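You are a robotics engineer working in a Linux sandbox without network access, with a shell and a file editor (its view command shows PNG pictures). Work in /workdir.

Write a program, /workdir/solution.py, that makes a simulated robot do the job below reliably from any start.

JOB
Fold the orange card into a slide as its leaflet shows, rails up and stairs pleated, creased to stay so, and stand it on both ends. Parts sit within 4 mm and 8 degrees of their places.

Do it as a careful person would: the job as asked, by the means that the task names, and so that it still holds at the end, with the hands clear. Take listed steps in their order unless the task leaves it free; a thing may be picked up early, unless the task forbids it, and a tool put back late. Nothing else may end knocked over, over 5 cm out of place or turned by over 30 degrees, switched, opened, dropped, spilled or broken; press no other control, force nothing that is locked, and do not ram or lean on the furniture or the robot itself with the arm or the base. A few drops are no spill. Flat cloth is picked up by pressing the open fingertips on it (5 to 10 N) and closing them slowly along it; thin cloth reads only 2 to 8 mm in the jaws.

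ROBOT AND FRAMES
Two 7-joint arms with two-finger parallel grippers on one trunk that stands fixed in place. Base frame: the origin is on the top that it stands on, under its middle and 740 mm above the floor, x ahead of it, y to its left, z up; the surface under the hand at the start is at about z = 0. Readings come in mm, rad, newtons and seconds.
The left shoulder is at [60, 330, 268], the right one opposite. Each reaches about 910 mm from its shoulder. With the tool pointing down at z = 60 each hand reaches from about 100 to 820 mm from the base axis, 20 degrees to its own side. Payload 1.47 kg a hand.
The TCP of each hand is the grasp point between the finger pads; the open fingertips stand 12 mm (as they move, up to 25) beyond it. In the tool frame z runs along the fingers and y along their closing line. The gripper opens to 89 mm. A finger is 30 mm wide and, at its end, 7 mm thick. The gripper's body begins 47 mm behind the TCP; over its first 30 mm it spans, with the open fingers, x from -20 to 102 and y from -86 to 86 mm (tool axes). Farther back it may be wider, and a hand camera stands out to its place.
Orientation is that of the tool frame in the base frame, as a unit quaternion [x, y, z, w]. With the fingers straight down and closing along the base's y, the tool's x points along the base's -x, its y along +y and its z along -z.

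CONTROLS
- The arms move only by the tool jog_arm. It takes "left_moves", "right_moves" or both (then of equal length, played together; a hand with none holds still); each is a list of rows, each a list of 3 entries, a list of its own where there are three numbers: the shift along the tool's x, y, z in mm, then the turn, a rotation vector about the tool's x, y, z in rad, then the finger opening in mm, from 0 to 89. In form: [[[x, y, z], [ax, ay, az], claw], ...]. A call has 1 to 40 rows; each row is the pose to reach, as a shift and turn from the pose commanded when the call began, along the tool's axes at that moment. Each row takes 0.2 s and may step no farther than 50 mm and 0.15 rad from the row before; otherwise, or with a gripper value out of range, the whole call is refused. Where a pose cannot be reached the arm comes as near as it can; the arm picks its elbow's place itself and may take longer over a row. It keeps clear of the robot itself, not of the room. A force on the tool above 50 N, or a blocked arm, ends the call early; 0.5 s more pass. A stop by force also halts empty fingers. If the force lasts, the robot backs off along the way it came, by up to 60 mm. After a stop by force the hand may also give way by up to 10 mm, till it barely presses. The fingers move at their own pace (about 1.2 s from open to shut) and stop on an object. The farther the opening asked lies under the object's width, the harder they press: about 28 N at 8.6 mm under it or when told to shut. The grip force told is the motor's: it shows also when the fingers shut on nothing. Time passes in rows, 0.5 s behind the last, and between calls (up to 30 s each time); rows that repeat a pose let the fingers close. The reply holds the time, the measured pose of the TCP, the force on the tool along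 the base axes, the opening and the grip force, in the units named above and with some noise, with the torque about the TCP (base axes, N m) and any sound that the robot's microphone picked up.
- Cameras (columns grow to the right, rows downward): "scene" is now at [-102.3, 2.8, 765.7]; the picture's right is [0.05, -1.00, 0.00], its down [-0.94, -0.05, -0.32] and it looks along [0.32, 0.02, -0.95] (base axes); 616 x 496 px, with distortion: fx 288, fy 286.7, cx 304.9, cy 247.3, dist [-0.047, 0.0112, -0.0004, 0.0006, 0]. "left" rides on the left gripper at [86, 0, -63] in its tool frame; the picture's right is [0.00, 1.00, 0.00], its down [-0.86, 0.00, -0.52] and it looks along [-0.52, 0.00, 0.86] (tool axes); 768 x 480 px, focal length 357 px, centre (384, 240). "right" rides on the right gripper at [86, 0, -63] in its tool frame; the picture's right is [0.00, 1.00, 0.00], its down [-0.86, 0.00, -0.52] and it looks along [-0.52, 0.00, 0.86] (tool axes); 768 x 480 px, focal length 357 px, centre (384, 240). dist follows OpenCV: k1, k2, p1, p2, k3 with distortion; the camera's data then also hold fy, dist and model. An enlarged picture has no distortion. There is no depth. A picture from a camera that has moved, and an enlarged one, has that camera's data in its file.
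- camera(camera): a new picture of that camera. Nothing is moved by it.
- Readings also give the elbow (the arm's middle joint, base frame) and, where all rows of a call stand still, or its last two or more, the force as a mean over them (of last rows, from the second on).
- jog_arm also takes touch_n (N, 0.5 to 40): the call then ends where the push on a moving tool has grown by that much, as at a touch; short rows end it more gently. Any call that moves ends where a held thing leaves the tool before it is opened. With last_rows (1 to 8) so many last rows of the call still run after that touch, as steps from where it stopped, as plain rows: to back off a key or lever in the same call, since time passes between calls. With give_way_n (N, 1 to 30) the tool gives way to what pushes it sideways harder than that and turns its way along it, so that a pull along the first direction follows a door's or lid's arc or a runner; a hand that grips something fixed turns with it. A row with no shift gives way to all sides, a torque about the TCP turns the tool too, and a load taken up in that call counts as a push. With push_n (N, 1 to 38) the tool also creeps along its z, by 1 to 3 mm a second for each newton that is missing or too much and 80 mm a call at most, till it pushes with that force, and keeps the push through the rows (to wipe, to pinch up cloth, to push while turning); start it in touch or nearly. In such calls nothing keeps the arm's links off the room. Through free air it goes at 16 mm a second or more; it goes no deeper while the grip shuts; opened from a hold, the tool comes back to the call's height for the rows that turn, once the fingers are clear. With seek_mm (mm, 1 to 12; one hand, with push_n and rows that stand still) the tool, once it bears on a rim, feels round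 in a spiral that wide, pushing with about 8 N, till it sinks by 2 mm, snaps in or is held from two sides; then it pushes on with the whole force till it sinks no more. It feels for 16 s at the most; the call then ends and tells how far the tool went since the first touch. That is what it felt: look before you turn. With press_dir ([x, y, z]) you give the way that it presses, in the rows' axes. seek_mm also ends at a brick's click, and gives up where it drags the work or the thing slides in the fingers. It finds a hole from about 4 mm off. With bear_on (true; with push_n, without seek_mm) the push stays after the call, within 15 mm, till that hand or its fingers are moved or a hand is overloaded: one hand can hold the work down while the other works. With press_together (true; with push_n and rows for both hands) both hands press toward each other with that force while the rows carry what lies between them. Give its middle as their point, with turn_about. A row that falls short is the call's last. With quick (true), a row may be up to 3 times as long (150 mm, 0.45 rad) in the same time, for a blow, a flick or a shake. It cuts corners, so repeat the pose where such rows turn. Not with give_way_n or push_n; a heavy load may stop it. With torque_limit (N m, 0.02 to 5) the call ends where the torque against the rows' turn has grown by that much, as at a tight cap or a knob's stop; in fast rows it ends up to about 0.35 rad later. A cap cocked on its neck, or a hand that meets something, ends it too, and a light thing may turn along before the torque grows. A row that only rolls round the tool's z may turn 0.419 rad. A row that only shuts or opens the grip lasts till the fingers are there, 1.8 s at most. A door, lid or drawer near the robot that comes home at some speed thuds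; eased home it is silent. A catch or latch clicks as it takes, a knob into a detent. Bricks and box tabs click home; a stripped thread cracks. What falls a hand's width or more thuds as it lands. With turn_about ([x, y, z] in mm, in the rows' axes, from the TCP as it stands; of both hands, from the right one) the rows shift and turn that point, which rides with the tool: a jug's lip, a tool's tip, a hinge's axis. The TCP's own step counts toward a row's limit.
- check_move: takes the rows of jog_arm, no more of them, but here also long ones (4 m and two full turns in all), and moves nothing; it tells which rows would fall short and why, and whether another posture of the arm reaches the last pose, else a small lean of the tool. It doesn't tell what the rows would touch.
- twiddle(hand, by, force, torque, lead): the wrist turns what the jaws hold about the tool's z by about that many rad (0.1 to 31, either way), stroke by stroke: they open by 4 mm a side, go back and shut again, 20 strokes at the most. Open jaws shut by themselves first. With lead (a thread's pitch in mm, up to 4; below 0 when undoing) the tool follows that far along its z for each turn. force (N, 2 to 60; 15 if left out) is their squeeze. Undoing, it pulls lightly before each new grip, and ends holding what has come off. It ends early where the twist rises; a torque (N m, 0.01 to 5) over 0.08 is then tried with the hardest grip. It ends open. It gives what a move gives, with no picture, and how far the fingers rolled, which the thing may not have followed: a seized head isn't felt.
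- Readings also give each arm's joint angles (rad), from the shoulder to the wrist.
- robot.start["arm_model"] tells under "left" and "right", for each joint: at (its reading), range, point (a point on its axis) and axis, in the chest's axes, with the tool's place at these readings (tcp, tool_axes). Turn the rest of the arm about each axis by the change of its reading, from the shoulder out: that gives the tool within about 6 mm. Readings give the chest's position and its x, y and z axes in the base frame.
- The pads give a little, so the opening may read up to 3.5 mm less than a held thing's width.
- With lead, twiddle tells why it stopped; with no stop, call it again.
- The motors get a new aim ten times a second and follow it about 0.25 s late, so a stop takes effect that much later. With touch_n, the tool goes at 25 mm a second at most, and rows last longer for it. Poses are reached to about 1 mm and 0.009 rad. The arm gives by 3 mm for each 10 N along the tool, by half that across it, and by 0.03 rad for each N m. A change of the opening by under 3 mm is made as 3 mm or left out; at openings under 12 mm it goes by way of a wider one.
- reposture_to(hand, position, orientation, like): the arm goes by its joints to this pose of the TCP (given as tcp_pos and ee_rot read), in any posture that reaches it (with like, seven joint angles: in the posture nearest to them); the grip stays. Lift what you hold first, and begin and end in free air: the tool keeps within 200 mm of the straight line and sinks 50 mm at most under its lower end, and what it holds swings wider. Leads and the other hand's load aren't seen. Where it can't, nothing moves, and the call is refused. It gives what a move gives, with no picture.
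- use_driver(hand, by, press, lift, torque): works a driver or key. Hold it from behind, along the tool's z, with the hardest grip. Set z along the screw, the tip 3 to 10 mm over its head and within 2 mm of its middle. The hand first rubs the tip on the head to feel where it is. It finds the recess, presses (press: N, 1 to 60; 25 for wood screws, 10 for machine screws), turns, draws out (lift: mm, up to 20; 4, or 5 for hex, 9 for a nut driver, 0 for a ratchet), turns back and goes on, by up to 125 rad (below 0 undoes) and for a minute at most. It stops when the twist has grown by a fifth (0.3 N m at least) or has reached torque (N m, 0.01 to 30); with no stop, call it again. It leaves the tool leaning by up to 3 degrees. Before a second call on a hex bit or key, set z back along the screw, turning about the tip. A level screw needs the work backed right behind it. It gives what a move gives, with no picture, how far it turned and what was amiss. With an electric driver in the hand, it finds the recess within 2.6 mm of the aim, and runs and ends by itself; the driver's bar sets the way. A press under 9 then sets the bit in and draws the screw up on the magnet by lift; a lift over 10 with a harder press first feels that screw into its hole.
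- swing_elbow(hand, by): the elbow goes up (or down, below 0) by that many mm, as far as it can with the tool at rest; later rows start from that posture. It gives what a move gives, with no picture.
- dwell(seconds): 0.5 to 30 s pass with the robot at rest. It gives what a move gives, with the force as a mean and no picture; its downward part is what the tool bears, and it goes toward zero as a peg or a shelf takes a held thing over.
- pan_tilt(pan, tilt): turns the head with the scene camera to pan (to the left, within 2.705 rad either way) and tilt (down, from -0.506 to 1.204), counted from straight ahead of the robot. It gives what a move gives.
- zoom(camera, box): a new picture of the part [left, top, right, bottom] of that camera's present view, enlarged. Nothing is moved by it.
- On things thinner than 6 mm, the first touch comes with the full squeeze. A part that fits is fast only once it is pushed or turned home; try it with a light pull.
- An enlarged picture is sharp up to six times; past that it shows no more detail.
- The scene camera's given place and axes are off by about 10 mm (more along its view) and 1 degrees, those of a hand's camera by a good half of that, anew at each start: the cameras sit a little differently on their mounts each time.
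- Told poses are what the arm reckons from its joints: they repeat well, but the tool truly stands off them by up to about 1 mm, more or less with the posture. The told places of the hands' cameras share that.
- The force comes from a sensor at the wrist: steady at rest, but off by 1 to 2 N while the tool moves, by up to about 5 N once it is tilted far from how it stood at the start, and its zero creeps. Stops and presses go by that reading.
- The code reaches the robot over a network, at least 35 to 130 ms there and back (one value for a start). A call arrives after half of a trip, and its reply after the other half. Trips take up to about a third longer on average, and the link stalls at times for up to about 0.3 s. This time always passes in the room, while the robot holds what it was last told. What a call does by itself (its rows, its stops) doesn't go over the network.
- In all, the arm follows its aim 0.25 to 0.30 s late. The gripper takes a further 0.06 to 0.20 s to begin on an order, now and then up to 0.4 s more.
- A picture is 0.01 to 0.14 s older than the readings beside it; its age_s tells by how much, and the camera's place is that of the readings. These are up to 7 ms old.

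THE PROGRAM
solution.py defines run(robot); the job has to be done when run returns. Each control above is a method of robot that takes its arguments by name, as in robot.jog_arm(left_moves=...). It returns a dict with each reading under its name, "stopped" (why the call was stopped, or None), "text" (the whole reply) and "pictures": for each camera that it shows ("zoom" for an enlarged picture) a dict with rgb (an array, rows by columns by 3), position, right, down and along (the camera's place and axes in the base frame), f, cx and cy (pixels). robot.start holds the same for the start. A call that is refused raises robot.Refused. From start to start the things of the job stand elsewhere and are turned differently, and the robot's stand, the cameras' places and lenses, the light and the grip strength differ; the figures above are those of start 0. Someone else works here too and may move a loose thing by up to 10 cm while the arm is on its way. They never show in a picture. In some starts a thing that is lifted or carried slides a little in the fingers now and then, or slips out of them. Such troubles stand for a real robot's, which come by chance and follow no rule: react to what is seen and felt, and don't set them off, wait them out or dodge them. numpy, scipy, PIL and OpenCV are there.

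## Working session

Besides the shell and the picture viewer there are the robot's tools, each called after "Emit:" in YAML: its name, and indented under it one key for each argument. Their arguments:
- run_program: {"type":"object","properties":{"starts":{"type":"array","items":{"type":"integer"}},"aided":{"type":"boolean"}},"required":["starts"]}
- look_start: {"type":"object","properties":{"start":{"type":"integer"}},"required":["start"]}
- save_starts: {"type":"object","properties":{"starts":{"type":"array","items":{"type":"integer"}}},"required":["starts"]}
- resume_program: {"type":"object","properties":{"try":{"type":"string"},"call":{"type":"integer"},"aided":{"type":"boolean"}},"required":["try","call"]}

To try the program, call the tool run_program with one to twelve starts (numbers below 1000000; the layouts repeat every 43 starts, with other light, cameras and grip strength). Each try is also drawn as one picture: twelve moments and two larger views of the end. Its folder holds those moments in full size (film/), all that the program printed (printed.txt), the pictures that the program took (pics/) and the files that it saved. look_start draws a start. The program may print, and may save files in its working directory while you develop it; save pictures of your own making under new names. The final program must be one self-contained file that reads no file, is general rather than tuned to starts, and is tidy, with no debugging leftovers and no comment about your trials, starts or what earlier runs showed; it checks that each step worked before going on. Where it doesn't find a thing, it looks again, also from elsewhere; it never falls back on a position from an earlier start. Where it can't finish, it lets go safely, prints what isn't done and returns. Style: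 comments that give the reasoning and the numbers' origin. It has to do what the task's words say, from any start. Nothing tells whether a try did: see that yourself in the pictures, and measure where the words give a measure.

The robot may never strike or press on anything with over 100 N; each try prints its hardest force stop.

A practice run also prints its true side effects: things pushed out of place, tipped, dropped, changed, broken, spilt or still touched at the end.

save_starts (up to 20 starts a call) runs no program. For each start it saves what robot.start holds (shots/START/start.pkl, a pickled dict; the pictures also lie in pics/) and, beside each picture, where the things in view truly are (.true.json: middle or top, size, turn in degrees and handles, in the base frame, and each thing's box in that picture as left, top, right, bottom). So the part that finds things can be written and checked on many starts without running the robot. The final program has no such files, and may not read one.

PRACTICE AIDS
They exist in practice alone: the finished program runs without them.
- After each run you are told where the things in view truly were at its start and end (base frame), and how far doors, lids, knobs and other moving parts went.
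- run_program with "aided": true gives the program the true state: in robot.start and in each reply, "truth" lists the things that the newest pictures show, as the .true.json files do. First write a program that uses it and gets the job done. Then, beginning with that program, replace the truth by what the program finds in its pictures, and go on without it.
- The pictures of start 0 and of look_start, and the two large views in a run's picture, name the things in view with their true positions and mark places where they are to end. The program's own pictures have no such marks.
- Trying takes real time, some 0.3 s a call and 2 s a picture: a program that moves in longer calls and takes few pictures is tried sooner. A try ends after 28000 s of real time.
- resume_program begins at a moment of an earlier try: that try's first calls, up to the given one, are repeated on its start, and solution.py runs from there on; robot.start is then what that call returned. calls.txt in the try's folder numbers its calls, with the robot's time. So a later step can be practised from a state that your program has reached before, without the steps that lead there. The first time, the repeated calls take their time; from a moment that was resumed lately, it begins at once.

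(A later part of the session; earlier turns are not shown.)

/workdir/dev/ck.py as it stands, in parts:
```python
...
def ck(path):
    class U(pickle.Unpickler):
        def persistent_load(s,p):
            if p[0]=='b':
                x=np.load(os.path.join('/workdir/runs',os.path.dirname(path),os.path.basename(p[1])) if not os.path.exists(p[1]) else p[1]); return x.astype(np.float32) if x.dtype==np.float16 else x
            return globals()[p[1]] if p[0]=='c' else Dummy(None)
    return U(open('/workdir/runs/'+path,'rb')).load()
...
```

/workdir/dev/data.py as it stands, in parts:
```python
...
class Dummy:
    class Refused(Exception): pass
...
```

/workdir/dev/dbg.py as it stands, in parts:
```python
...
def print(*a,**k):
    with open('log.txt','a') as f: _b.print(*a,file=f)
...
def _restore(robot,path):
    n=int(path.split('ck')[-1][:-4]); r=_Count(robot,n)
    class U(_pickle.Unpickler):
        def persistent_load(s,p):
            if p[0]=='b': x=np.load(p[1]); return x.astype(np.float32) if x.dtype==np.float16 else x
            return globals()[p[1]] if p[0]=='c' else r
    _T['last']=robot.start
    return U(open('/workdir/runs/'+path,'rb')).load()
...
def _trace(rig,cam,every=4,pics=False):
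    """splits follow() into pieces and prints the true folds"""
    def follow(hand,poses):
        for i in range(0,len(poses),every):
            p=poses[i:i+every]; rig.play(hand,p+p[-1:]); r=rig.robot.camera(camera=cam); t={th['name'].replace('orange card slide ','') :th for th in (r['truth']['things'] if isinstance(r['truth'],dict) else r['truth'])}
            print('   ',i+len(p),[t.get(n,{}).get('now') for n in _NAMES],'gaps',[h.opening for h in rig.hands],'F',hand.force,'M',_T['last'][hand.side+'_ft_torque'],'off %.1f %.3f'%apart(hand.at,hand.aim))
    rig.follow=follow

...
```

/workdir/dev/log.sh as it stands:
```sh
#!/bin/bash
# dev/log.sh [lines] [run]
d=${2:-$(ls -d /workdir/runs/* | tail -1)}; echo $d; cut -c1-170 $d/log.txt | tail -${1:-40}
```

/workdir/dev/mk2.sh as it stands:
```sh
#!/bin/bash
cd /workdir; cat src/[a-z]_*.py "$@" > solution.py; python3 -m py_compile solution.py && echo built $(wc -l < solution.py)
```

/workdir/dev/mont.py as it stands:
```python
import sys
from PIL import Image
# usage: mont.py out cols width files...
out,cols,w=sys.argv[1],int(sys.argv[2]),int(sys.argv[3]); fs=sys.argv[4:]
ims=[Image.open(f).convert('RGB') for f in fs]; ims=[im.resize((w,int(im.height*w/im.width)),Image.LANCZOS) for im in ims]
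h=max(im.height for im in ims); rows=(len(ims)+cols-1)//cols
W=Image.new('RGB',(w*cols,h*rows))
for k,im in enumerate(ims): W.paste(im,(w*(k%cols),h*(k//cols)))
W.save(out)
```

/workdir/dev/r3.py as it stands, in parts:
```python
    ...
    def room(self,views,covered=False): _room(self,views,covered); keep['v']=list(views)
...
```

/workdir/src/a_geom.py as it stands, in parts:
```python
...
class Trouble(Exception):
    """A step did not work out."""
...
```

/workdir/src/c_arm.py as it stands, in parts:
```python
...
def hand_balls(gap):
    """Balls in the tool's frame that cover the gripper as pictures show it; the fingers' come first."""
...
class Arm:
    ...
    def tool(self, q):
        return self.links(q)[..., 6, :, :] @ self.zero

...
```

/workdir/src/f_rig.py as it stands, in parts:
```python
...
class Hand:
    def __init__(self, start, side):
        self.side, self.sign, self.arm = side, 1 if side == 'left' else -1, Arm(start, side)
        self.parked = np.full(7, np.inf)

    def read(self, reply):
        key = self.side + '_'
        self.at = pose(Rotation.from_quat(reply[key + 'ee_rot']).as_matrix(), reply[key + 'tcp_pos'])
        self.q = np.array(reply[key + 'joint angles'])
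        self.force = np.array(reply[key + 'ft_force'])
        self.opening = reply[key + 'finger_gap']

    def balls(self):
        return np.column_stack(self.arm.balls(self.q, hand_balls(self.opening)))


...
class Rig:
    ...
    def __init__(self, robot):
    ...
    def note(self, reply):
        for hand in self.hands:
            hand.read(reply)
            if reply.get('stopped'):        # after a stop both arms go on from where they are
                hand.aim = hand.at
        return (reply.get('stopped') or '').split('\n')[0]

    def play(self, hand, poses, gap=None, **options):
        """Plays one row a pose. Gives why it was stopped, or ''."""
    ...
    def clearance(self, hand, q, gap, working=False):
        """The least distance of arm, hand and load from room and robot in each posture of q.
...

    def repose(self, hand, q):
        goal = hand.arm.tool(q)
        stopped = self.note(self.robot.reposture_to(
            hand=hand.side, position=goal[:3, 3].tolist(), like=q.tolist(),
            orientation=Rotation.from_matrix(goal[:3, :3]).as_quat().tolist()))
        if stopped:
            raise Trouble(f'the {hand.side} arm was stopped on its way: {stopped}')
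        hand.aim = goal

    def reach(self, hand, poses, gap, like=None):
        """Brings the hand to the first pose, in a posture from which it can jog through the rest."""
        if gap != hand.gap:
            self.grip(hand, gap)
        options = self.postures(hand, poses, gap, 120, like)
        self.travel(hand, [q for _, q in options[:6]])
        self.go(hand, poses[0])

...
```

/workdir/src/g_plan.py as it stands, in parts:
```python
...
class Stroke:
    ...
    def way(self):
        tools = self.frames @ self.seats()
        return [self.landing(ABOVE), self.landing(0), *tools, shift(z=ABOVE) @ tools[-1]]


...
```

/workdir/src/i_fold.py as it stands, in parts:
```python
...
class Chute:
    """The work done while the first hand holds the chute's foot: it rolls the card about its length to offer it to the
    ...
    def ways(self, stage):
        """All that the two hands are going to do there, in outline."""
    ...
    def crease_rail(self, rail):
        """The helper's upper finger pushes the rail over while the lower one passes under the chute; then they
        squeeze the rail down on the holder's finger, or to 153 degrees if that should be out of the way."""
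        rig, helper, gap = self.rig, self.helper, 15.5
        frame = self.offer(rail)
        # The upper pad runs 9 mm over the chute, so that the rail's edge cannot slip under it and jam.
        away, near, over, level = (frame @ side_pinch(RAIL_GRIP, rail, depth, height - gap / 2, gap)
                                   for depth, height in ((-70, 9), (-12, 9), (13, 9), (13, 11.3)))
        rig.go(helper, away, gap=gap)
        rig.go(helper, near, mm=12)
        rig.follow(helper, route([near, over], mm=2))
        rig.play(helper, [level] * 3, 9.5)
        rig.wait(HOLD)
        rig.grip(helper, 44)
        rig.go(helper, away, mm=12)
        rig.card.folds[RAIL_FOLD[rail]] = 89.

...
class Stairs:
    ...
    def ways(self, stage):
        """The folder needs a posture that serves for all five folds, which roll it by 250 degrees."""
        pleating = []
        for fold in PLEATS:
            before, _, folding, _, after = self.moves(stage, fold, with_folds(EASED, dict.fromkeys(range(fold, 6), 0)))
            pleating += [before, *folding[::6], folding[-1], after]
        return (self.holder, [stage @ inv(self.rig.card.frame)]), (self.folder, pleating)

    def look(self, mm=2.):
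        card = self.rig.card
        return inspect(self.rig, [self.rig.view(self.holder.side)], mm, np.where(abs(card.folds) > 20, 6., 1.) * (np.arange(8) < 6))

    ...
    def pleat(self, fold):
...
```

View /tmp/m.png

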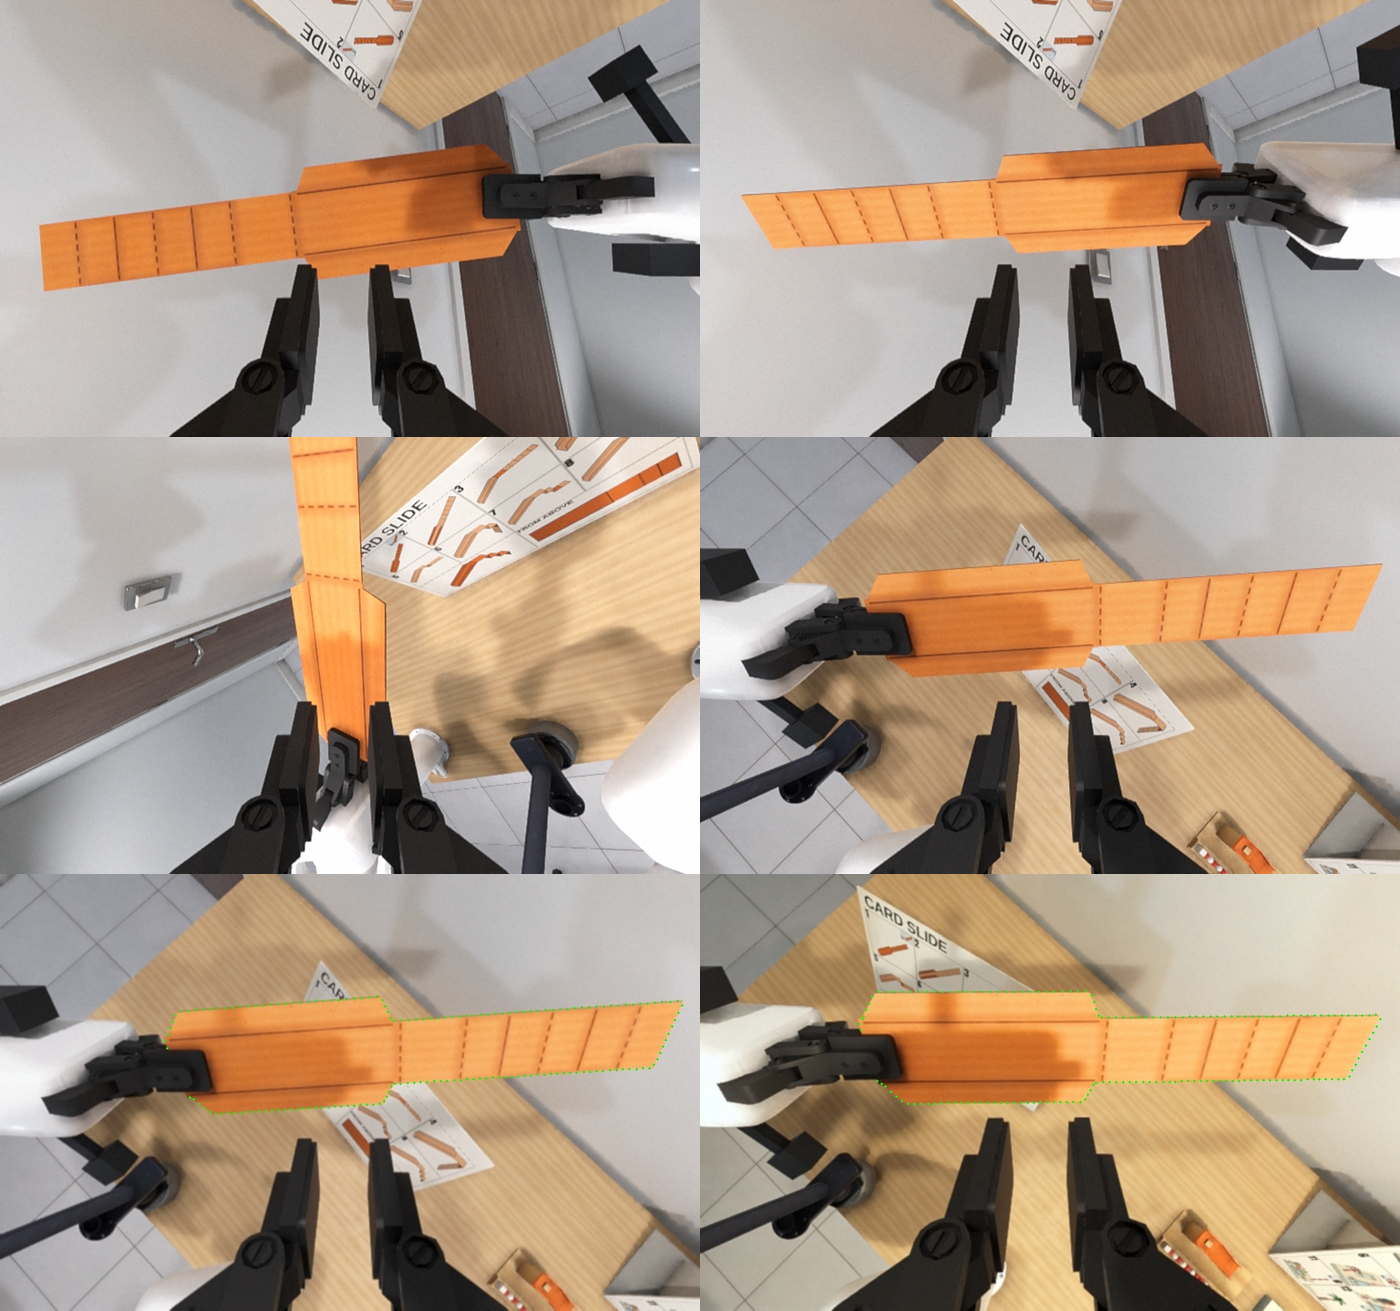

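```bash
cd /workdir; cat > /tmp/c.py <<'E'
import numpy as np,cv2,glob
from PIL import Image
np.set_printoptions(precision=2,suppress=True,linewidth=170)
for f in ['runs/061_start28/pics/163_right.png','runs/061_start28/pics/156_right.png','runs/061_start22/pics/183_right.png']:
    im=cv2.GaussianBlur(np.array(Image.open(f).convert('RGB')).astype(np.float32),(0,0),1.2).reshape(-1,3)
    rg=np.log((im[:,0]+6)/(im[:,1]+6)); rb=np.log((im[:,0]+6)/(im[:,2]+6))
    print(f)
    card=(rg>.3)&(rb>.8)
    for g in range(50,200,15):
        m=card&(abs(im[:,1]-g)<7)
        if m.sum()>100: c=np.median(im[m],0); print('  card',c,m.sum(),np.log((c[0]+6)/(c[2]+6)).round(2),np.log((c[0]+6)/(c[1]+6)).round(2))
    wood=(rg<.29)&(rb>.45)
    for g in range(70,240,25):
        m=wood&(abs(im[:,1]-g)<12)
        if m.sum()>100: c=np.median(im[m],0); print('  wood',c,m.sum(),np.log((c[0]+6)/(c[2]+6)).round(2),np.log((c[0]+6)/(c[1]+6)).round(2))
E
python /tmp/c.py; cat dev/ck.py dev/data.py
```

```text
runs/061_start28/pics/163_right.png
  card [103.32  48.95  21.81] 175 1.37 0.69
  card [134.67  66.64  28.74] 342 1.4 0.66
  card [157.73  80.5   35.05] 1003 1.38 0.64
  card [184.22  96.53  40.78] 2506 1.4 0.62
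  card [202.73 107.88  42.53] 9831 1.46 0.61
  card [221.52 124.24  50.78] 2380 1.39 0.56
  card [231.21 140.35  66.22] 2159 1.19 0.48
  card [242.53 155.98  78.65] 2730 1.08 0.43
  card [249.59 170.67  91.68] 4764 0.96 0.37
  card [253.36 182.63 103.67] 4779 0.86 0.32
  wood [95.24 73.24 48.05] 4214 0.63 0.25
  wood [119.21  92.42  61.03] 6934 0.62 0.24
  wood [161.18 126.04  82.1 ] 17211 0.64 0.24
  wood [187.15 148.16  97.01] 18672 0.63 0.23
  wood [209.47 170.04 113.64] 24204 0.59 0.2
  wood [233.34 191.93 126.74] 47489 0.59 0.19
  wood [241.93 209.5  149.14] 958 0.47 0.14
runs/061_start28/pics/156_right.png
  card [156.69  80.49  34.96] 277 1.38 0.63
  card [187.07  97.9   42.86] 665 1.37 0.62
  card [208.21 110.31  45.1 ] 5172 1.43 0.61
  card [226.46 123.61  49.85] 2386 1.43 0.58
  card [239.2  140.24  61.96] 1596 1.28 0.52
  card [243.04 154.73  75.74] 2297 1.11 0.44
  card [252.94 171.8   89.75] 3907 0.99 0.38
  card [254.21 182.36  99.2 ] 3689 0.91 0.32
  wood [125.74  97.96  69.87] 142 0.55 0.24
  wood [160.32 123.65  82.55] 1046 0.63 0.25
  wood [179.57 141.98  93.88] 9155 0.62 0.23
  wood [208.35 166.92 111.18] 4421 0.6 0.21
  wood [254.37 197.86 116.18] 25466 0.76 0.24
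  wood [254.54 208.71 127.81] 147 0.67 0.19
runs/061_start22/pics/183_right.png
  card [96.36 48.87 27.81] 191 1.11 0.62
  card [131.98  68.16  34.83] 305 1.22 0.62
  card [157.8   81.45  40.3 ] 787 1.26 0.63
  card [177.31  95.99  46.85] 1619 1.24 0.59
  card [203.92 113.5   51.82] 6660 1.29 0.56
  card [212.9  120.83  55.94] 6307 1.26 0.55
  card [228.06 140.68  73.35] 2758 1.08 0.47
  card [239.24 156.87  86.44] 6408 0.98 0.41
  card [246.83 171.17  97.12] 17396 0.9 0.36
  card [249.85 178.69 104.84] 602 0.84 0.33
  wood [96.65 76.11 54.52] 1508 0.53 0.22
  wood [121.74  96.8   69.31] 2334 0.53 0.22
  wood [152.88 122.57  89.05] 5722 0.51 0.21
  wood [180.52 146.82 110.35] 32018 0.47 0.2
  wood [203.84 168.28 124.8 ] 21887 0.47 0.19
  wood [234.45 184.36 137.35] 150 0.52 0.23
exec(open('/workdir/dev/data.py').read())
def ck(path):
    class U(pickle.Unpickler):
        def persistent_load(s,p):
            if p[0]=='b':
                x=np.load(os.path.join('/workdir/runs',os.path.dirname(path),os.path.basename(p[1])) if not os.path.exists(p[1]) else p[1]); return x.astype(np.float32) if x.dtype==np.float16 else x
            return globals()[p[1]] if p[0]=='c' else Dummy(None)
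    return U(open('/workdir/runs/'+path,'rb')).load()
def run_views(run,lo=0,hi=10**6,rig=None):
    out=[]
    for f in sorted(glob.glob('/workdir/runs/%s/pics/*.json'%run)):
        b=os.path.basename(f)[:-5]
        if 'true' in b: continue
        k,name=b.split('_')[:2]
        if not lo<=int(k)<=hi or name not in rig.cameras: continue
        p=json.load(open(f)); im=glob.glob(f[:-5]+'.[pj][np]g')[0]; p['rgb']=np.array(Image.open(im).convert('RGB'))
        v=View(p,rig.cameras[name],STAND_BALLS,{}); v.name=b; out.append(v)
    return out
def first_ck(run,word):
    import re
    return int(re.search(r'^> %s.* call (\d+)'%word,open('/workdir/runs/%s/log.txt'%run).read(),re.M).group(1))
import sys,glob,pickle,time,json,os
sys.path.insert(0,'/workdir')
import numpy as np
from PIL import Image
_src=''.join(open(f).read() for f in sorted(glob.glob('/workdir/src/[a-z]_*.py')))
open('/tmp/sol_%d.py'%os.getpid(),'w').write(_src)
exec(compile(_src,'/tmp/sol_%d.py'%os.getpid(),'exec'))
np.set_printoptions(precision=2,suppress=True,linewidth=170)
LAY=[n for n in range(32) if n!=5]
class Dummy:
    class Refused(Exception): pass
    def __init__(s,start): s.start=start
def survey_data(n):
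    return pickle.load(open(glob.glob('/workdir/runs/03[2-5]_start%d/survey.pkl'%n)[0],'rb'))
def truth_card(truths,z=.9):
    """flat card's frame from truth lists"""
    mids={'orange card slide':(80,0),'platform':(182,0),'top riser':(218,0),'upper tread':(246,0),'middle riser':(274,0),'lower tread':(302,0),'bottom riser':(330,0)}
    U=[];P=[];yaw=None
    for t in truths:
        for th in (t['things'] if isinstance(t,dict) else t or []):
            k=th['name'].replace('orange card slide ','')
            if k in mids:
                U.append(mids[k][0]); P.append(th['centre'][:2])
                if 'yaw' in th and k=='orange card slide': yaw=np.radians(th['yaw'])
    if not U: return None
    U=np.array(U,float);P=np.array(P)
    if np.ptp(U)>150: d=np.polyfit(U,P,1)[0]; yaw=np.arctan2(d[1],d[0])
    if yaw is None: return None
    o=(P-np.outer(U,[np.cos(yaw),np.sin(yaw)])).mean(0)
    return on_table(*o,yaw,z)
def mkview(rig,entry,name='scene'):
    pic,truth,read=entry
    for h in rig.hands: h.read(read); h.aim=h.at
    return View(pic,rig.cameras[name],np.vstack([STAND_BALLS]+[h.balls() for h in rig.hands]),{h:h.at for h in rig.hands})
def load(n):
    d=survey_data(n); d['start']['pictures']={'scene':d['pre0'][0]}; rig=Rig(Dummy(d['start']))
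    pre=[mkview(rig,d['pre%g'%p]) for p in (1.4,-1.4,0)]
    park=[mkview(rig,d['park%g'%p]) for p in (1.4,-1.4,0)]
    return rig,pre,park,truth_card([d[k][1] for k in d if k!='start'])
def mapimg(room,cards=(),pts=(),box=(-450,750,-700,700),scale=1):
    im=np.zeros(GRID.shape[:2]+(3,),np.uint8); im[room.bare]=(200,170,120); im[~room.bare]=(60,60,60); im[room.beyond_edge(GRID)>0]=(120,140,170)
    im[room.to_things(GRID+[0,0,30])<.5]=(20,20,20); im[(room.to_things(GRID+[0,0,90])<.5)&(room.to_things(GRID+[0,0,30])>=.5)]=(110,110,110)
    for f,c in cards: im[flat_outline(f)]=c
    for p,c in pts:
        i,j=np.int32(cell_of(np.array(p))); im[i-1:i+2,j-1:j+2]=c
    a=np.int32(cell_of(np.array([box[0],box[2]])));b=np.int32(cell_of(np.array([box[1],box[3]])))
    return np.ascontiguousarray(im[a[0]:b[0],a[1]:b[1]][::-1,::-1])
def sheet(ims,cols,out,labels=None):
    h,w=ims[0].shape[:2]; rows=-(-len(ims)//cols); W=np.zeros((h*rows,w*cols,3),np.uint8)
    for k,im in enumerate(ims):
        im=np.ascontiguousarray(im)
        if labels: cv2.putText(im,str(labels[k]),(4,16),0,.55,(255,255,0),2)
        W[h*(k//cols):h*(k//cols)+im.shape[0],w*(k%cols):w*(k%cols)+im.shape[1]]=im
    Image.fromarray(W).save(out)

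def overlay(view,card,box=None,k=1):
    im=cv2.resize(view.rgb.astype(np.uint8),None,fx=k,fy=k,interpolation=cv2.INTER_CUBIC)
    P=inv(view.frame)@view.hands.get(card.holder,np.eye(4))@card.frame@panel_frames(card.folds,card.anchor)
    panel,place,normal=outline_points(view,P)
    if len(panel):
        for p in view.pixels(apply(P[panel],place[:,None])[:,0]): cv2.circle(im,tuple(np.int32(np.round(k*(p+.5)-.5)).tolist()),1,(0,255,0),-1)
    return im if box is None else im[int(box[1]*k):int(box[3]*k),int(box[0]*k):int(box[2]*k)]

def ready(n):
    rig,pre,park,C=load(n)
    c=Card(find_flat_card(park[-1])[0]).fitted(park,[12,12,.3,.002,.002,.05],reach=20).learn()
    rig.room=Room(pre+park,flat_outline(c.frame)); vpark(rig); return rig,c

def vpark(rig):
    def travel(hand,goals,level=False): hand.q=goals[0]; hand.at=hand.aim=hand.arm.tool(hand.q)
    rig.travel=travel
    for h in rig.hands: h.parked=np.full(7,9.); rig.park(h)
    del rig.travel
_ready1=ready
def load2(n):
    d=pickle.load(open(sorted(glob.glob('/workdir/runs/*_start%d/survey2.pkl'%n))[-1],'rb'))
    for k,p,b in d['views']: p['rgb']=cv2.imdecode(p['rgb'],1)
    d['start']['pictures']={'scene':d['views'][2][1]}; rig=Rig(Dummy(d['start'])); rig.note(d['last']); rig.cameras['scene'].wood=d['wood']
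    for k,(o,c) in d['cams'].items(): rig.cameras[k].offset,rig.cameras[k].cover=o,c
    views=[View(p,rig.cameras[k],b,{}) for k,p,b in d['views']]; bare=Room(views[:6],flat_outline(d['card'])).bare
    for k in SIDES: rig.cameras[k].wood=commonest([v.from_above()[bare] for v in views if v.camera is rig.cameras[k]],.1,1.1)
    return rig,views,d
def ready(n):
    if not glob.glob('/workdir/runs/*_start%d/survey2.pkl'%n): return _ready1(n)
    rig,views,d=load2(n); c=Card(d['card']); rig.room=Room(views,flat_outline(c.frame)); rig.truth=d['truth']; vpark(rig); return rig,c
```

```bash
cd /workdir; ls runs/059_start4 | grep -v "fit\|ck\|big"; grep -n "def crease_rail" -A18 runs/059_start4/solution.py 2>/dev/null; cat dev/chain.py; df -h . | tail -1; sed -n 118,135p runs/061_start26/calls.txt | cut -c1-260
```

```text
calls.txt
film
film.png
log.txt
pics
printed.txt
solution.py
1351:    def crease_rail(self, rail):
1352-        """The helper's upper finger pushes the rail over while the lower one passes under the chute; then they
1353-        squeeze the rail down on the holder's finger."""
1354-        rig, helper, gap = self.rig, self.helper, 15.5
1355-        frame = self.offer(rail)
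1356-        # The upper pad runs 9 mm over the chute, so that the rail's edge cannot slip under it and jam.
1357-        away, near, over, level = (frame @ side_pinch(RAIL_GRIP, rail, depth, height - gap / 2, gap)
1358-                                   for depth, height in ((-70, 9), (-12, 9), (13, 9), (13, 11)))
1359-        rig.go(helper, away, gap=gap)
1360-        rig.go(helper, near, mm=12)
1361-        rig.follow(helper, route([near, over], mm=2))
1362-        rig.play(helper, [level] * 3, 5)
1363-        rig.wait(HOLD)
1364-        rig.grip(helper, 44)
1365-        rig.go(helper, away, mm=12)
1366-        rig.card.folds[RAIL_FOLD[rail]] = 89.
1367-
1368-    def raise_rails(self):
1369-        for rail in (-self.side, self.side):
import numpy as np
from scipy.optimize import minimize
np.set_printoptions(precision=1,suppress=True,linewidth=150)
L=np.array([44,28,28,28,28,28.])
def pts(q):
    th=np.radians(np.cumsum(q)); n=len(q)
    return np.vstack([[0,0],np.cumsum(np.c_[np.cos(th),np.sin(th)]*L[:n,None],0)])   # H1..H(n+1)
class Chain:
    def __init__(s,f=.11,e0=9.,a=.48,b=4.,rel=.85,kpow=1.):
        s.q=np.zeros(6); s.r=np.zeros(6); s.D=np.zeros(6); s.x=np.ones(6); s.f=f; s.e0=e0; s.a=a; s.b=b; s.rel=rel; s.kpow=kpow
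    def E(s): return np.maximum(s.e0,s.a*s.D+s.b)
    def k(s): return (s.e0/s.E())**s.kpow/s.e0
    def upd(s,hold=False):
        s.D=np.maximum(s.D,abs(s.q)); E=s.E()
        if hold: s.x=np.where(abs(s.q-s.r)>E*s.rel,s.rel,s.x); E=E*s.rel
        s.r=np.clip(s.r,s.q-E,s.q+E)
    def step(s,n,P=None,th=None):
        """hinges 0..n-1 active; hinge n-1 at P, child direction th"""
        E=s.E()[:n]; k=s.k()[:n]; r=s.r[:n]; q0=s.q[:n].copy(); eps=.15
        def fn(q):
            d=q-r; c=np.clip(d,-E,E); dq=q-q0; sq=np.sqrt(dq*dq+eps*eps)
            return (k*c*(d-c/2)).sum()+s.f*sq.sum(), k*c+s.f*dq/sq
        cons=[]
        if P is not None:
            def c(q): return np.r_[pts(q)[n-1]-P, q.sum()-th] if n>2 else np.r_[q[0]-np.degrees(np.arctan2(P[1],P[0])),q.sum()-th] if n==2 else np.r_[q.sum()-th]
            cons=[{'type':'eq','fun':c}]
        res=minimize(fn,q0,jac=True,constraints=cons,bounds=[(-140,175)]*n,method='SLSQP',options=dict(maxiter=200,ftol=1e-7))
        s.q[:n]=res.x; s.upd()
    def move(s,n,P,th,step=3.):
        P0=pts(s.q)[n-1]; t0=s.q[:n].sum(); N=int(max(1,abs(th-t0)/step,np.linalg.norm(P-P0)/1.))
        for i in range(N): s.step(n,P0+(P-P0)*(i+1)/N,t0+(th-t0)*(i+1)/N)
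    def free(s):
        k=s.k(); b=s.f/k; s.q=np.clip(s.q,s.r-b,s.r+b)
if __name__=='__main__':
    c=Chain()
    for k,tos in enumerate([(-88,),(-130,-142),(130,145,152),(-130,-150,-160,-170),(130,150,170,180),(-130,-150,-160,-170)]):
        P=pts(c.q)[k]; t0=c.q[:k].sum()
        for to in tos: c.move(k+1,P,t0+to); print(k,to,c.q)
        c.upd(True); c.move(k+1,P,t0+(np.sign(to)*88 if k else -52)); c.free(); print('free',c.q)
/dev/vda        252G  5.2G   76G   7% /
118 180.3 s camera
119 181.4 s jog_arm
120 185.4 s jog_arm
121 187.0 s jog_arm
122 188.8 s jog_arm
123 190.9 s reposture_to
124 192.4 s reposture_to
125 194.2 s reposture_to
```

```bash
cd /workdir; cat > /tmp/t26.py <<'E'
exec(open('/workdir/dev/ck.py').read())
ch,rig=ck('061_start26/ck122.pkl')
h=rig.card.holder
print(h.side,h.q,h.at[:3,3],rig.room.outward,rig.room.edge)
print([ (x.side,x.q,x.at[:3,3]) for x in rig.hands])
E
python /tmp/t26.py; python dev/mont.py /tmp/m.png 2 700 $(ls runs/061_start26/film/* | tail -4)
```

```text
left [-0.11  0.98  0.46  1.87  0.92  1.45 -1.07] [364.6 -12.3  51.1] [1. 0. 0.] 324.0
[('left', array([-0.11,  0.98,  0.46,  1.87,  0.92,  1.45, -1.07]), array([364.6, -12.3,  51.1])), ('right', array([-2.44,  0.19,  2.05,  1.55, -0.05,  1.6 ,  0.8 ]), array([ 464.2, -538.1,  435.9]))]
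```

View /tmp/m.png

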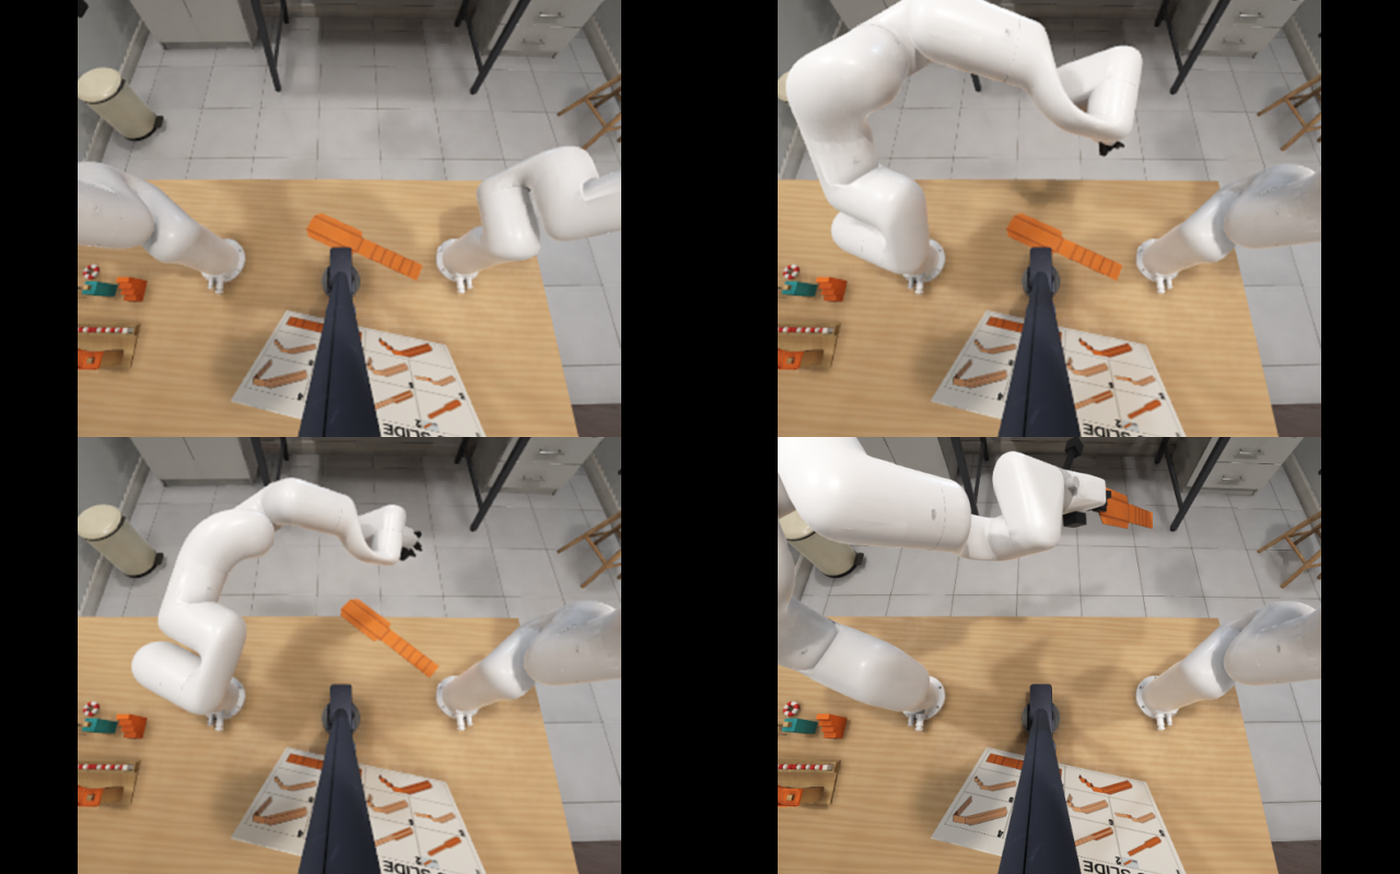

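```bash
cd /workdir; cat > /tmp/t26.py <<'E'
exec(open('/workdir/dev/ck.py').read())
ch,rig=ck('061_start26/ck122.pkl')
n=[0]
def repose(hand,q):
    n[0]+=1
    T=hand.arm.tool(q); mid=hand.arm.tool(np.linspace(hand.q,q,9))
    c,r=hand.arm.balls(q,hand_balls(0))
    print(n[0],q,'dq',q-hand.q,T[:3,3],'z',T[:3,2],'clear %.0f'%rig.clearance(hand,q[None],0)[0],'min z',mid[:,2,3].min().round(),'room',hand.arm.room(q).min().round(2))
    if n[0]>3: raise rig.robot.Refused()
    hand.q=q; hand.at=hand.aim=T
rig.repose=repose
try: Chute.__init__(ch,rig)
except NoWay as e: print(e)
h=rig.card.holder; print(h.arm.low,h.arm.high)
E
OMP_NUM_THREADS=1 python /tmp/t26.py; grep -c refused runs/05[6-9]*/log.txt runs/061*/log.txt | grep -v ":0"
```

```text
1 [-0.53  0.59  0.97  1.99  0.98  1.04 -0.74] dq [-0.42 -0.39  0.51  0.12  0.05 -0.41  0.33] [478.67 -26.82 215.2 ] z [-0.31 -0.9  -0.29] clear 95 min z 51.0 room 1.09
2 [-0.07  0.28  0.79  2.12  0.94  0.49 -0.39] dq [ 0.45 -0.31 -0.18  0.13 -0.04 -0.55  0.34] [465.62 -86.72 185.59] z [ 0.01 -0.7  -0.71] clear 110 min z 178.0 room 0.96
3 [ 0.38 -0.04  0.62  2.25  0.9  -0.06 -0.05] dq [ 0.45 -0.31 -0.18  0.13 -0.04 -0.55  0.34] [ 438.33 -127.84  316.11] z [ 0.49 -0.66 -0.58] clear 145 min z 186.0 room 0.83
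4 [ 0.83 -0.35  0.44  2.38  0.87 -0.6   0.29] dq [ 0.45 -0.31 -0.18  0.13 -0.04 -0.55  0.34] [ 328.26 -108.21  530.  ] z [ 0.7  -0.72  0.  ] clear 126 min z 316.0 room 0.7
5 [ 0.77 -0.36  0.49  2.39  0.84 -0.59  0.34] dq [ 0.39 -0.33 -0.13  0.14 -0.06 -0.53  0.39] [ 328.26 -108.21  530.  ] z [ 0.7  -0.72  0.  ] clear 128 min z 316.0 room 0.69
6 [ 0.76 -0.36  0.49  2.39  0.84 -0.58  0.34] dq [ 0.38 -0.33 -0.12  0.14 -0.07 -0.53  0.39] [ 328.26 -108.21  530.  ] z [ 0.7  -0.72  0.  ] clear 128 min z 316.0 room 0.69
7 [ 0.75 -0.37  0.5   2.39  0.83 -0.58  0.35] dq [ 0.37 -0.33 -0.11  0.14 -0.07 -0.53  0.4 ] [ 328.26 -108.21  530.  ] z [ 0.7  -0.72 -0.  ] clear 128 min z 316.0 room 0.69
8 [ 0.75 -0.37  0.5   2.39  0.83 -0.58  0.35] dq [ 0.37 -0.33 -0.11  0.14 -0.07 -0.52  0.4 ] [ 328.26 -108.21  530.  ] z [ 0.7  -0.72  0.  ] clear 128 min z 316.0 room 0.69
9 [ 0.45 -0.24  0.63  2.34  0.79 -0.29  0.25] dq [ 0.07 -0.2   0.01  0.09 -0.11 -0.23  0.3 ] [ 399.38 -123.47  423.41] z [ 0.65 -0.68 -0.33] clear 141 min z 316.0 room 0.74
the left arm finds no clear way
[-3.05 -2.02 -3.05 -0.05 -3.05 -1.66 -3.05] [3.05 2.06 3.05 3.16 3.05 3.11 3.05]
runs/056_start4/log.txt:3
runs/059_start13/log.txt:2
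runs/059_start17/log.txt:1
runs/059_start4/log.txt:3
runs/059_start8/log.txt:1
runs/061_start21/log.txt:1
runs/061_start23/log.txt:1
runs/061_start25/log.txt:1
runs/061_start26/log.txt:6
runs/061_start29/log.txt:1
```

```bash
cd /workdir; cat > dev/r4.py <<'E'

@_guard
def run(robot):
    np.set_printoptions(precision=2)
    ch,rig=_restore(robot,'061_start26/ck122.pkl'); rig.note(robot.start)
    h=rig.card.holder
    for x in rig.hands: x.aim=x.at
    print(h.q,h.at[:3,3])
    a=np.array([0.38,-0.04,0.62,2.25,0.9,-0.06,-0.05]); b=np.array([0.83,-0.35,0.44,2.38,0.87,-0.6,0.29])
    def tr(q,tag):
        try: rig.repose(h,q); print(tag,'ok',h.q,q); return True
        except robot.Refused as e: print(tag,'refused',str(e)); return False
    tr(b,'full')
    for s in (.1,.2,.3,.4,.5,.6,.7,.8,.9,1.): tr(a+(b-a)*s,s)
E
dev/mk2.sh dev/dbg.py dev/r4.py
```

```text
built 1758
```

Emit:
resume_program:
  try: "061_start26"
  call: 125
  aided: true

```text
start 26: the program ran to its end; ended at 203 s after 11 calls; force stops 0; side effects: card slide is still touched; picture: runs/062_start26/film.png
truly, at the start (base frame, mm): orange card slide middle [141.0, 19.0, 1.0], turned -116.0 degrees; orange card slide far rail middle [170.0, 4.0, 1.0], turned to 0.0 degrees (shut 92.0, open 0.0); orange card slide platform middle [97.0, -73.0, 1.0], turned to -0.0 degrees (shut -42.0, open 0.0); orange card slide near rail middle [111.0, 32.0, 1.0], turned to 0.0 degrees (shut 92.0, open 0.0); orange card slide top riser middle [81.0, -106.0, 1.0], turned to -0.0 degrees (shut -94.0, open 0.0); orange card slide upper tread middle [69.0, -131.0, 1.0], turned to -0.0 degrees (shut 94.0, open 0.0)
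truly, at the end (base frame, mm): orange card slide middle [388.0, -165.0, 528.0], turned -46.0 degrees; orange card slide near rail middle [370.0, -183.0, 508.0], turned to 0.1 degrees (shut 92.0, open 0.0)
truly, parts that move: orange card slide far rail turns from 92 (shut) to 0 (open) degrees: 0 at the start, 0 to 0 on the way, -0 at the end; orange card slide platform turns from -42 (shut) to 0 (open) degrees: -0 at the start, -0.6 to -0 on the way, -0.6 at the end; orange card slide near rail turns from 92 (shut) to 0 (open) degrees: 0 at the start, 0 to 0.1 on the way, 0.1 at the end; orange card slide top riser turns from -94 (shut) to 0 (open) degrees: -0 at the start, -0 to -0 on the way, -0 at the end; orange card slide upper tread turns from 94 (shut) to 0 (open) degrees: -0 at the start, -0 to -0 on the way, 0 at the end; orange card slide lower tread turns from 94 (shut) to 0 (open) degrees: -0 at the start, -0 to -0 on the way, -0 at the end; orange card slide bottom riser turns from -94 (shut) to 0 (open) degrees: -0 at the start, -0 to -0 on the way, -0 at the end; orange card slide middle riser turns from -94 (shut) to 0 (open) degrees: -0 at the start, -0 to -0 on the way, -0 at the end
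```

```bash
cd /workdir; dev/log.sh 30
```

```text
/workdir/runs/062_start26
[ 0.39 -0.04  0.61  2.25  0.88 -0.06 -0.03] [ 438.  -128.1  316.5]
   refused reposture_to it found no way there; nothing moved
full refused it found no way there; nothing moved
0.1 ok [ 0.38 -0.07  0.64  2.27  0.88 -0.11 -0.  ] [ 0.42 -0.07  0.6   2.26  0.9  -0.11 -0.02]
0.2 ok [ 0.41 -0.11  0.64  2.28  0.89 -0.16  0.02] [ 0.47 -0.1   0.58  2.28  0.89 -0.17  0.02]
0.3 ok [ 0.47 -0.14  0.61  2.29  0.91 -0.22  0.04] [ 0.52 -0.13  0.57  2.29  0.89 -0.22  0.05]
0.4 ok [ 0.52 -0.17  0.59  2.29  0.91 -0.27  0.07] [ 0.56 -0.16  0.55  2.3   0.89 -0.28  0.09]
0.5 ok [ 0.61 -0.19  0.52  2.32  0.87 -0.33  0.13] [ 0.6  -0.2   0.53  2.31  0.89 -0.33  0.12]
0.6 ok [ 0.63 -0.23  0.53  2.33  0.88 -0.38  0.16] [ 0.65 -0.23  0.51  2.33  0.88 -0.38  0.15]
0.7 ok [ 0.67 -0.27  0.51  2.34  0.86 -0.42  0.2 ] [ 0.69 -0.26  0.49  2.34  0.88 -0.44  0.19]
0.8 ok [ 0.74 -0.29  0.48  2.35  0.9  -0.49  0.2 ] [ 0.74 -0.29  0.48  2.35  0.88 -0.49  0.22]
0.9 ok [ 0.77 -0.32  0.48  2.36  0.88 -0.55  0.25] [ 0.78 -0.32  0.46  2.37  0.87 -0.55  0.26]
1.0 ok [ 0.8  -0.36  0.46  2.38  0.86 -0.59  0.31] [ 0.83 -0.35  0.44  2.38  0.87 -0.6   0.29]
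```

```bash
cd /workdir; python - <<'E'
import re
s=open('src/f_rig.py').read()
old=s[s.index("    def repose(self, hand, q):"):s.index("    def reach(self")]
new='''    def repose(self, hand, q, halvings=3):
        goal = hand.arm.tool(q)
        try:
            stopped = self.note(self.robot.reposture_to(
                hand=hand.side, position=goal[:3, 3].tolist(), like=q.tolist(),
                orientation=Rotation.from_matrix(goal[:3, :3]).as_quat().tolist()))
        except self.robot.Refused:
            # Where two joints' axes are nearly in line it finds only short ways.
            if not halvings:
                raise
            for part in ((hand.q + q) / 2, q):
                self.repose(hand, part, halvings - 1)
            return
        if stopped:
            raise Trouble(f'the {hand.side} arm was stopped on its way: {stopped}')
        hand.aim = goal

'''
open('src/f_rig.py','w').write(s.replace(old,new))
s=open('src/i_fold.py').read()
s=s.replace("""squeeze the rail down on the holder's finger, or to 153 degrees if that should be out of the way.\"\"\"""","""squeeze the rail down on the holder's finger.\"\"\"""")
s=s.replace("(13, 11.3)))","(13, 11)))").replace("rig.play(helper, [level] * 3, 9.5)","rig.play(helper, [level] * 3, 5)")
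open('src/i_fold.py','w').write(s)
E
cat > dev/r4.py <<'E'

@_guard
def run(robot):
    st,fold=_restore(robot,'061_start23/ck287.pkl'); rig=st.rig
    _trace(rig,st.holder.side,4)
    st.pleat(fold); st.look()
E
dev/mk2.sh dev/dbg.py dev/r4.py
```

```text
built 1758
```

Emit:
resume_program:
  try: "061_start23"
  call: 287
  aided: true

```text
start 23: the program ran to its end; ended at 645 s after 43 calls; force stops 0; side effects: card slide platform is still touched; picture: runs/063_start23/film.png
truly, at the start (base frame, mm): orange card slide middle [133.0, -26.0, 1.0], turned 47.0 degrees; slide leaflet middle [453.0, -186.0, 133.0], turned -71.0 degrees; orange card slide bottom riser middle [304.0, 157.0, 1.0], turned to -0.0 degrees (shut -94.0, open 0.0); orange card slide lower tread middle [284.0, 136.0, 1.0], turned to -0.0 degrees (shut 94.0, open 0.0); orange card slide middle riser middle [265.0, 116.0, 1.0], turned to -0.0 degrees (shut -94.0, open 0.0); orange card slide upper tread middle [246.0, 95.0, 1.0], turned to -0.0 degrees (shut 94.0, open 0.0); orange card slide top riser middle [227.0, 75.0, 1.0], turned to -0.0 degrees (shut -94.0, open 0.0); orange card slide platform middle [202.0, 48.0, 1.0], turned to -0.0 degrees (shut -42.0, open 0.0); orange card slide near rail middle [157.0, -47.0, 1.0], turned to 0.0 degrees (shut 92.0, open 0.0); orange card slide far rail middle [110.0, -3.0, 1.0], turned to 0.0 degrees (shut 92.0, open 0.0)
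truly, at the end (base frame, mm): orange card slide middle [345.0, -120.0, 481.0], turned 0.0 degrees; orange card slide platform middle [422.0, -119.0, 540.0], turned to -47.9 degrees (shut -42.0, open 0.0); orange card slide top riser middle [447.0, -119.0, 526.0], turned to -76.9 degrees (shut -94.0, open 0.0); orange card slide upper tread middle [464.0, -119.0, 516.0], turned to 91.2 degrees (shut 94.0, open 0.0); orange card slide bottom riser middle [502.0, -119.0, 454.0], turned to -24.1 degrees (shut -94.0, open 0.0); orange card slide middle riser middle [483.0, -119.0, 506.0], turned to -78.4 degrees (shut -94.0, open 0.0); orange card slide lower tread middle [495.0, -119.0, 481.0], turned to 0.3 degrees (shut 94.0, open 0.0); orange card slide far rail middle [340.0, -95.0, 488.0], turned to 82.9 degrees (shut 92.0, open 0.0); orange card slide near rail middle [340.0, -144.0, 488.0], turned to 85.5 degrees (shut 92.0, open 0.0); slide leaflet middle [453.0, -186.0, 133.0], turned -71.0 degrees
truly, parts that move: orange card slide bottom riser turns from -94 (shut) to 0 (open) degrees: -0 at the start, -59.8 to 1.9 on the way, -24.1 at the end; orange card slide lower tread turns from 94 (shut) to 0 (open) degrees: -0 at the start, -32.8 to 147.7 on the way, 0.3 at the end; orange card slide middle riser turns from -94 (shut) to 0 (open) degrees: -0 at the start, -140 to 2.7 on the way, -78.4 at the end; orange card slide upper tread turns from 94 (shut) to 0 (open) degrees: -0 at the start, -1.1 to 163.4 on the way, 91.2 at the end; orange card slide top riser turns from -94 (shut) to 0 (open) degrees: -0 at the start, -140 to -0 on the way, -76.9 at the end; orange card slide platform turns from -42 (shut) to 0 (open) degrees: -0 at the start, -78.6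 to 0.2 on the way, -47.9 at the end; orange card slide near rail turns from 92 (shut) to 0 (open) degrees: 0 at the start, 0 to 143.8 on the way, 85.5 at the end; orange card slide far rail turns from 92 (shut) to 0 (open) degrees: 0 at the start, -1.1 to 141 on the way, 82.9 at the end
```

```bash
cd /workdir; dev/log.sh 40
```

```text
/workdir/runs/063_start23
> pleat [5] t593 call 287
    4 [-47.9, -106.2, 100.4, -94.2, 104.6, -2.4, 82.9, 85.5] gaps [2.0, 2.0] F [ 2.7  0.1 -0.5] M [0.07, -0.03, 0.37] off 0.2 0.005
    8 [-47.9, -125.4, 118.1, -111.2, 123.2, -4.2, 82.9, 85.5] gaps [2.0, 2.0] F [ 2.7 -0.3 -1.6] M [0.11, -0.04, 0.33] off 0.9 0.004
    12 [-47.9, -136.6, 123.2, -123.1, 131.5, -5.4, 82.9, 85.5] gaps [2.0, 2.0] F [ 2.4 -0.4 -1.4] M [0.08, -0.04, 0.34] off 0.5 0.004
    16 [-47.9, -140.0, 115.1, -134.5, 133.5, -4.6, 82.9, 85.5] gaps [2.0, 2.0] F [ 2.8  0.1 -1.4] M [0.01, -0.03, 0.25] off 0.5 0.005
    20 [-47.9, -140.0, 125.3, -140.0, 120.9, -16.5, 82.9, 85.5] gaps [2.0, 2.0] F [ 2.4  0.6 -2.3] M [-0.03, -0.06, 0.25] off 0.5 0.006
    24 [-47.9, -140.0, 124.5, -140.0, 123.6, -37.8, 82.9, 85.5] gaps [2.0, 2.0] F [ 2.6 -0.2 -2.9] M [0.03, -0.05, 0.3] off 0.4 0.005
    28 [-47.9, -140.0, 124.5, -140.0, 124.7, -58.9, 82.9, 85.5] gaps [2.0, 2.0] F [ 2.4 -0.2 -1.9] M [0.01, -0.02, 0.29] off 0.8 0.006
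    32 [-47.9, -125.2, 107.8, -140.0, 97.9, -50.2, 82.9, 85.5] gaps [2.0, 2.0] F [ 2.1 -0.3 -1.7] M [0.06, -0.02, 0.35] off 0.6 0.001
    36 [-47.9, -137.6, 132.7, -140.0, 75.6, -59.8, 82.9, 85.5] gaps [2.0, 2.0] F [ 2.   0.  -2.4] M [0.03, -0.02, 0.36] off 0.6 0.006
    40 [-47.9, -138.6, 163.4, -140.0, 21.9, -55.8, 82.9, 85.5] gaps [2.0, 2.0] F [ 1.8 -0.3 -2.4] M [0.0, -0.01, 0.34] off 0.3 0.006
    44 [-47.9, -80.5, 95.7, -139.9, -32.3, -11.9, 82.9, 85.5] gaps [2.0, 2.0] F [ 2.3  0.2 -1.1] M [0.05, 0.01, 0.32] off 1.1 0.002
    47 [-47.9, -72.7, 78.6, -139.5, -31.5, -18.6, 82.9, 85.5] gaps [2.0, 2.0] F [ 2.1  0.1 -1.1] M [0.1, 0.0, 0.33] off 0.7 0.004
    4 [-47.9, -69.0, 79.0, -132.9, -23.8, -17.2, 82.9, 85.5] gaps [2.0, 2.0] F [ 1.9 -0.3 -1.1] M [0.09, 0.0, 0.27] off 0.6 0.003
    8 [-47.9, -67.5, 84.0, -123.8, -20.4, -15.9, 82.9, 85.5] gaps [2.0, 2.0] F [ 2.1  0.  -1. ] M [0.07, 0.01, 0.27] off 1.1 0.004
    12 [-47.9, -69.6, 91.3, -113.2, -16.0, -16.0, 82.9, 85.5] gaps [2.0, 2.0] F [ 2.1  0.1 -1. ] M [0.09, 0.01, 0.25] off 1.1 0.005
    16 [-47.9, -73.8, 98.4, -100.7, -9.5, -18.2, 82.9, 85.5] gaps [2.0, 2.0] F [ 2.2 -0.1 -0.9] M [0.08, 0.01, 0.27] off 0.6 0.003
    20 [-47.9, -76.8, 100.4, -84.2, -2.6, -20.6, 82.9, 85.5] gaps [2.0, 2.0] F [ 2.2 -0.1 -0.9] M [0.13, 0.0, 0.28] off 1.0 0.004
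    21 [-47.9, -76.9, 98.3, -78.9, 0.2, -21.5, 82.9, 85.5] gaps [2.0, 2.0] F [ 2.2  0.2 -0.6] M [0.08, 0.01, 0.3] off 0.7 0.004
 fit1 t644 n1 match 0.73 moved [-0.5  1.6  0. ] [ 0.   0.  -0.4] chute err [0.4 0.7 0.2] end err [ 0.3 -1.4 16.8]
     folds [ -48.6  -77.3   90.6 -105.8   83.6  -80.3   83.2   78.9] true [-47.9, -76.9, 91.2, -78.4, 0.3, -24.1, 82.9, 85.5]
 fit2 t644 n1 match 0.72 moved [-0.7  1.7 -0.1] [ 0.   0.  -0.5] chute err [0.3 0.6 0.2] end err [-0.5 -1.7 14.7]
     folds [ -48.6  -77.5   90.3 -107.3   81.6  -72.8   83.2   78.9] true [-47.9, -76.9, 91.2, -78.4, 0.3, -24.1, 82.9, 85.5]
```

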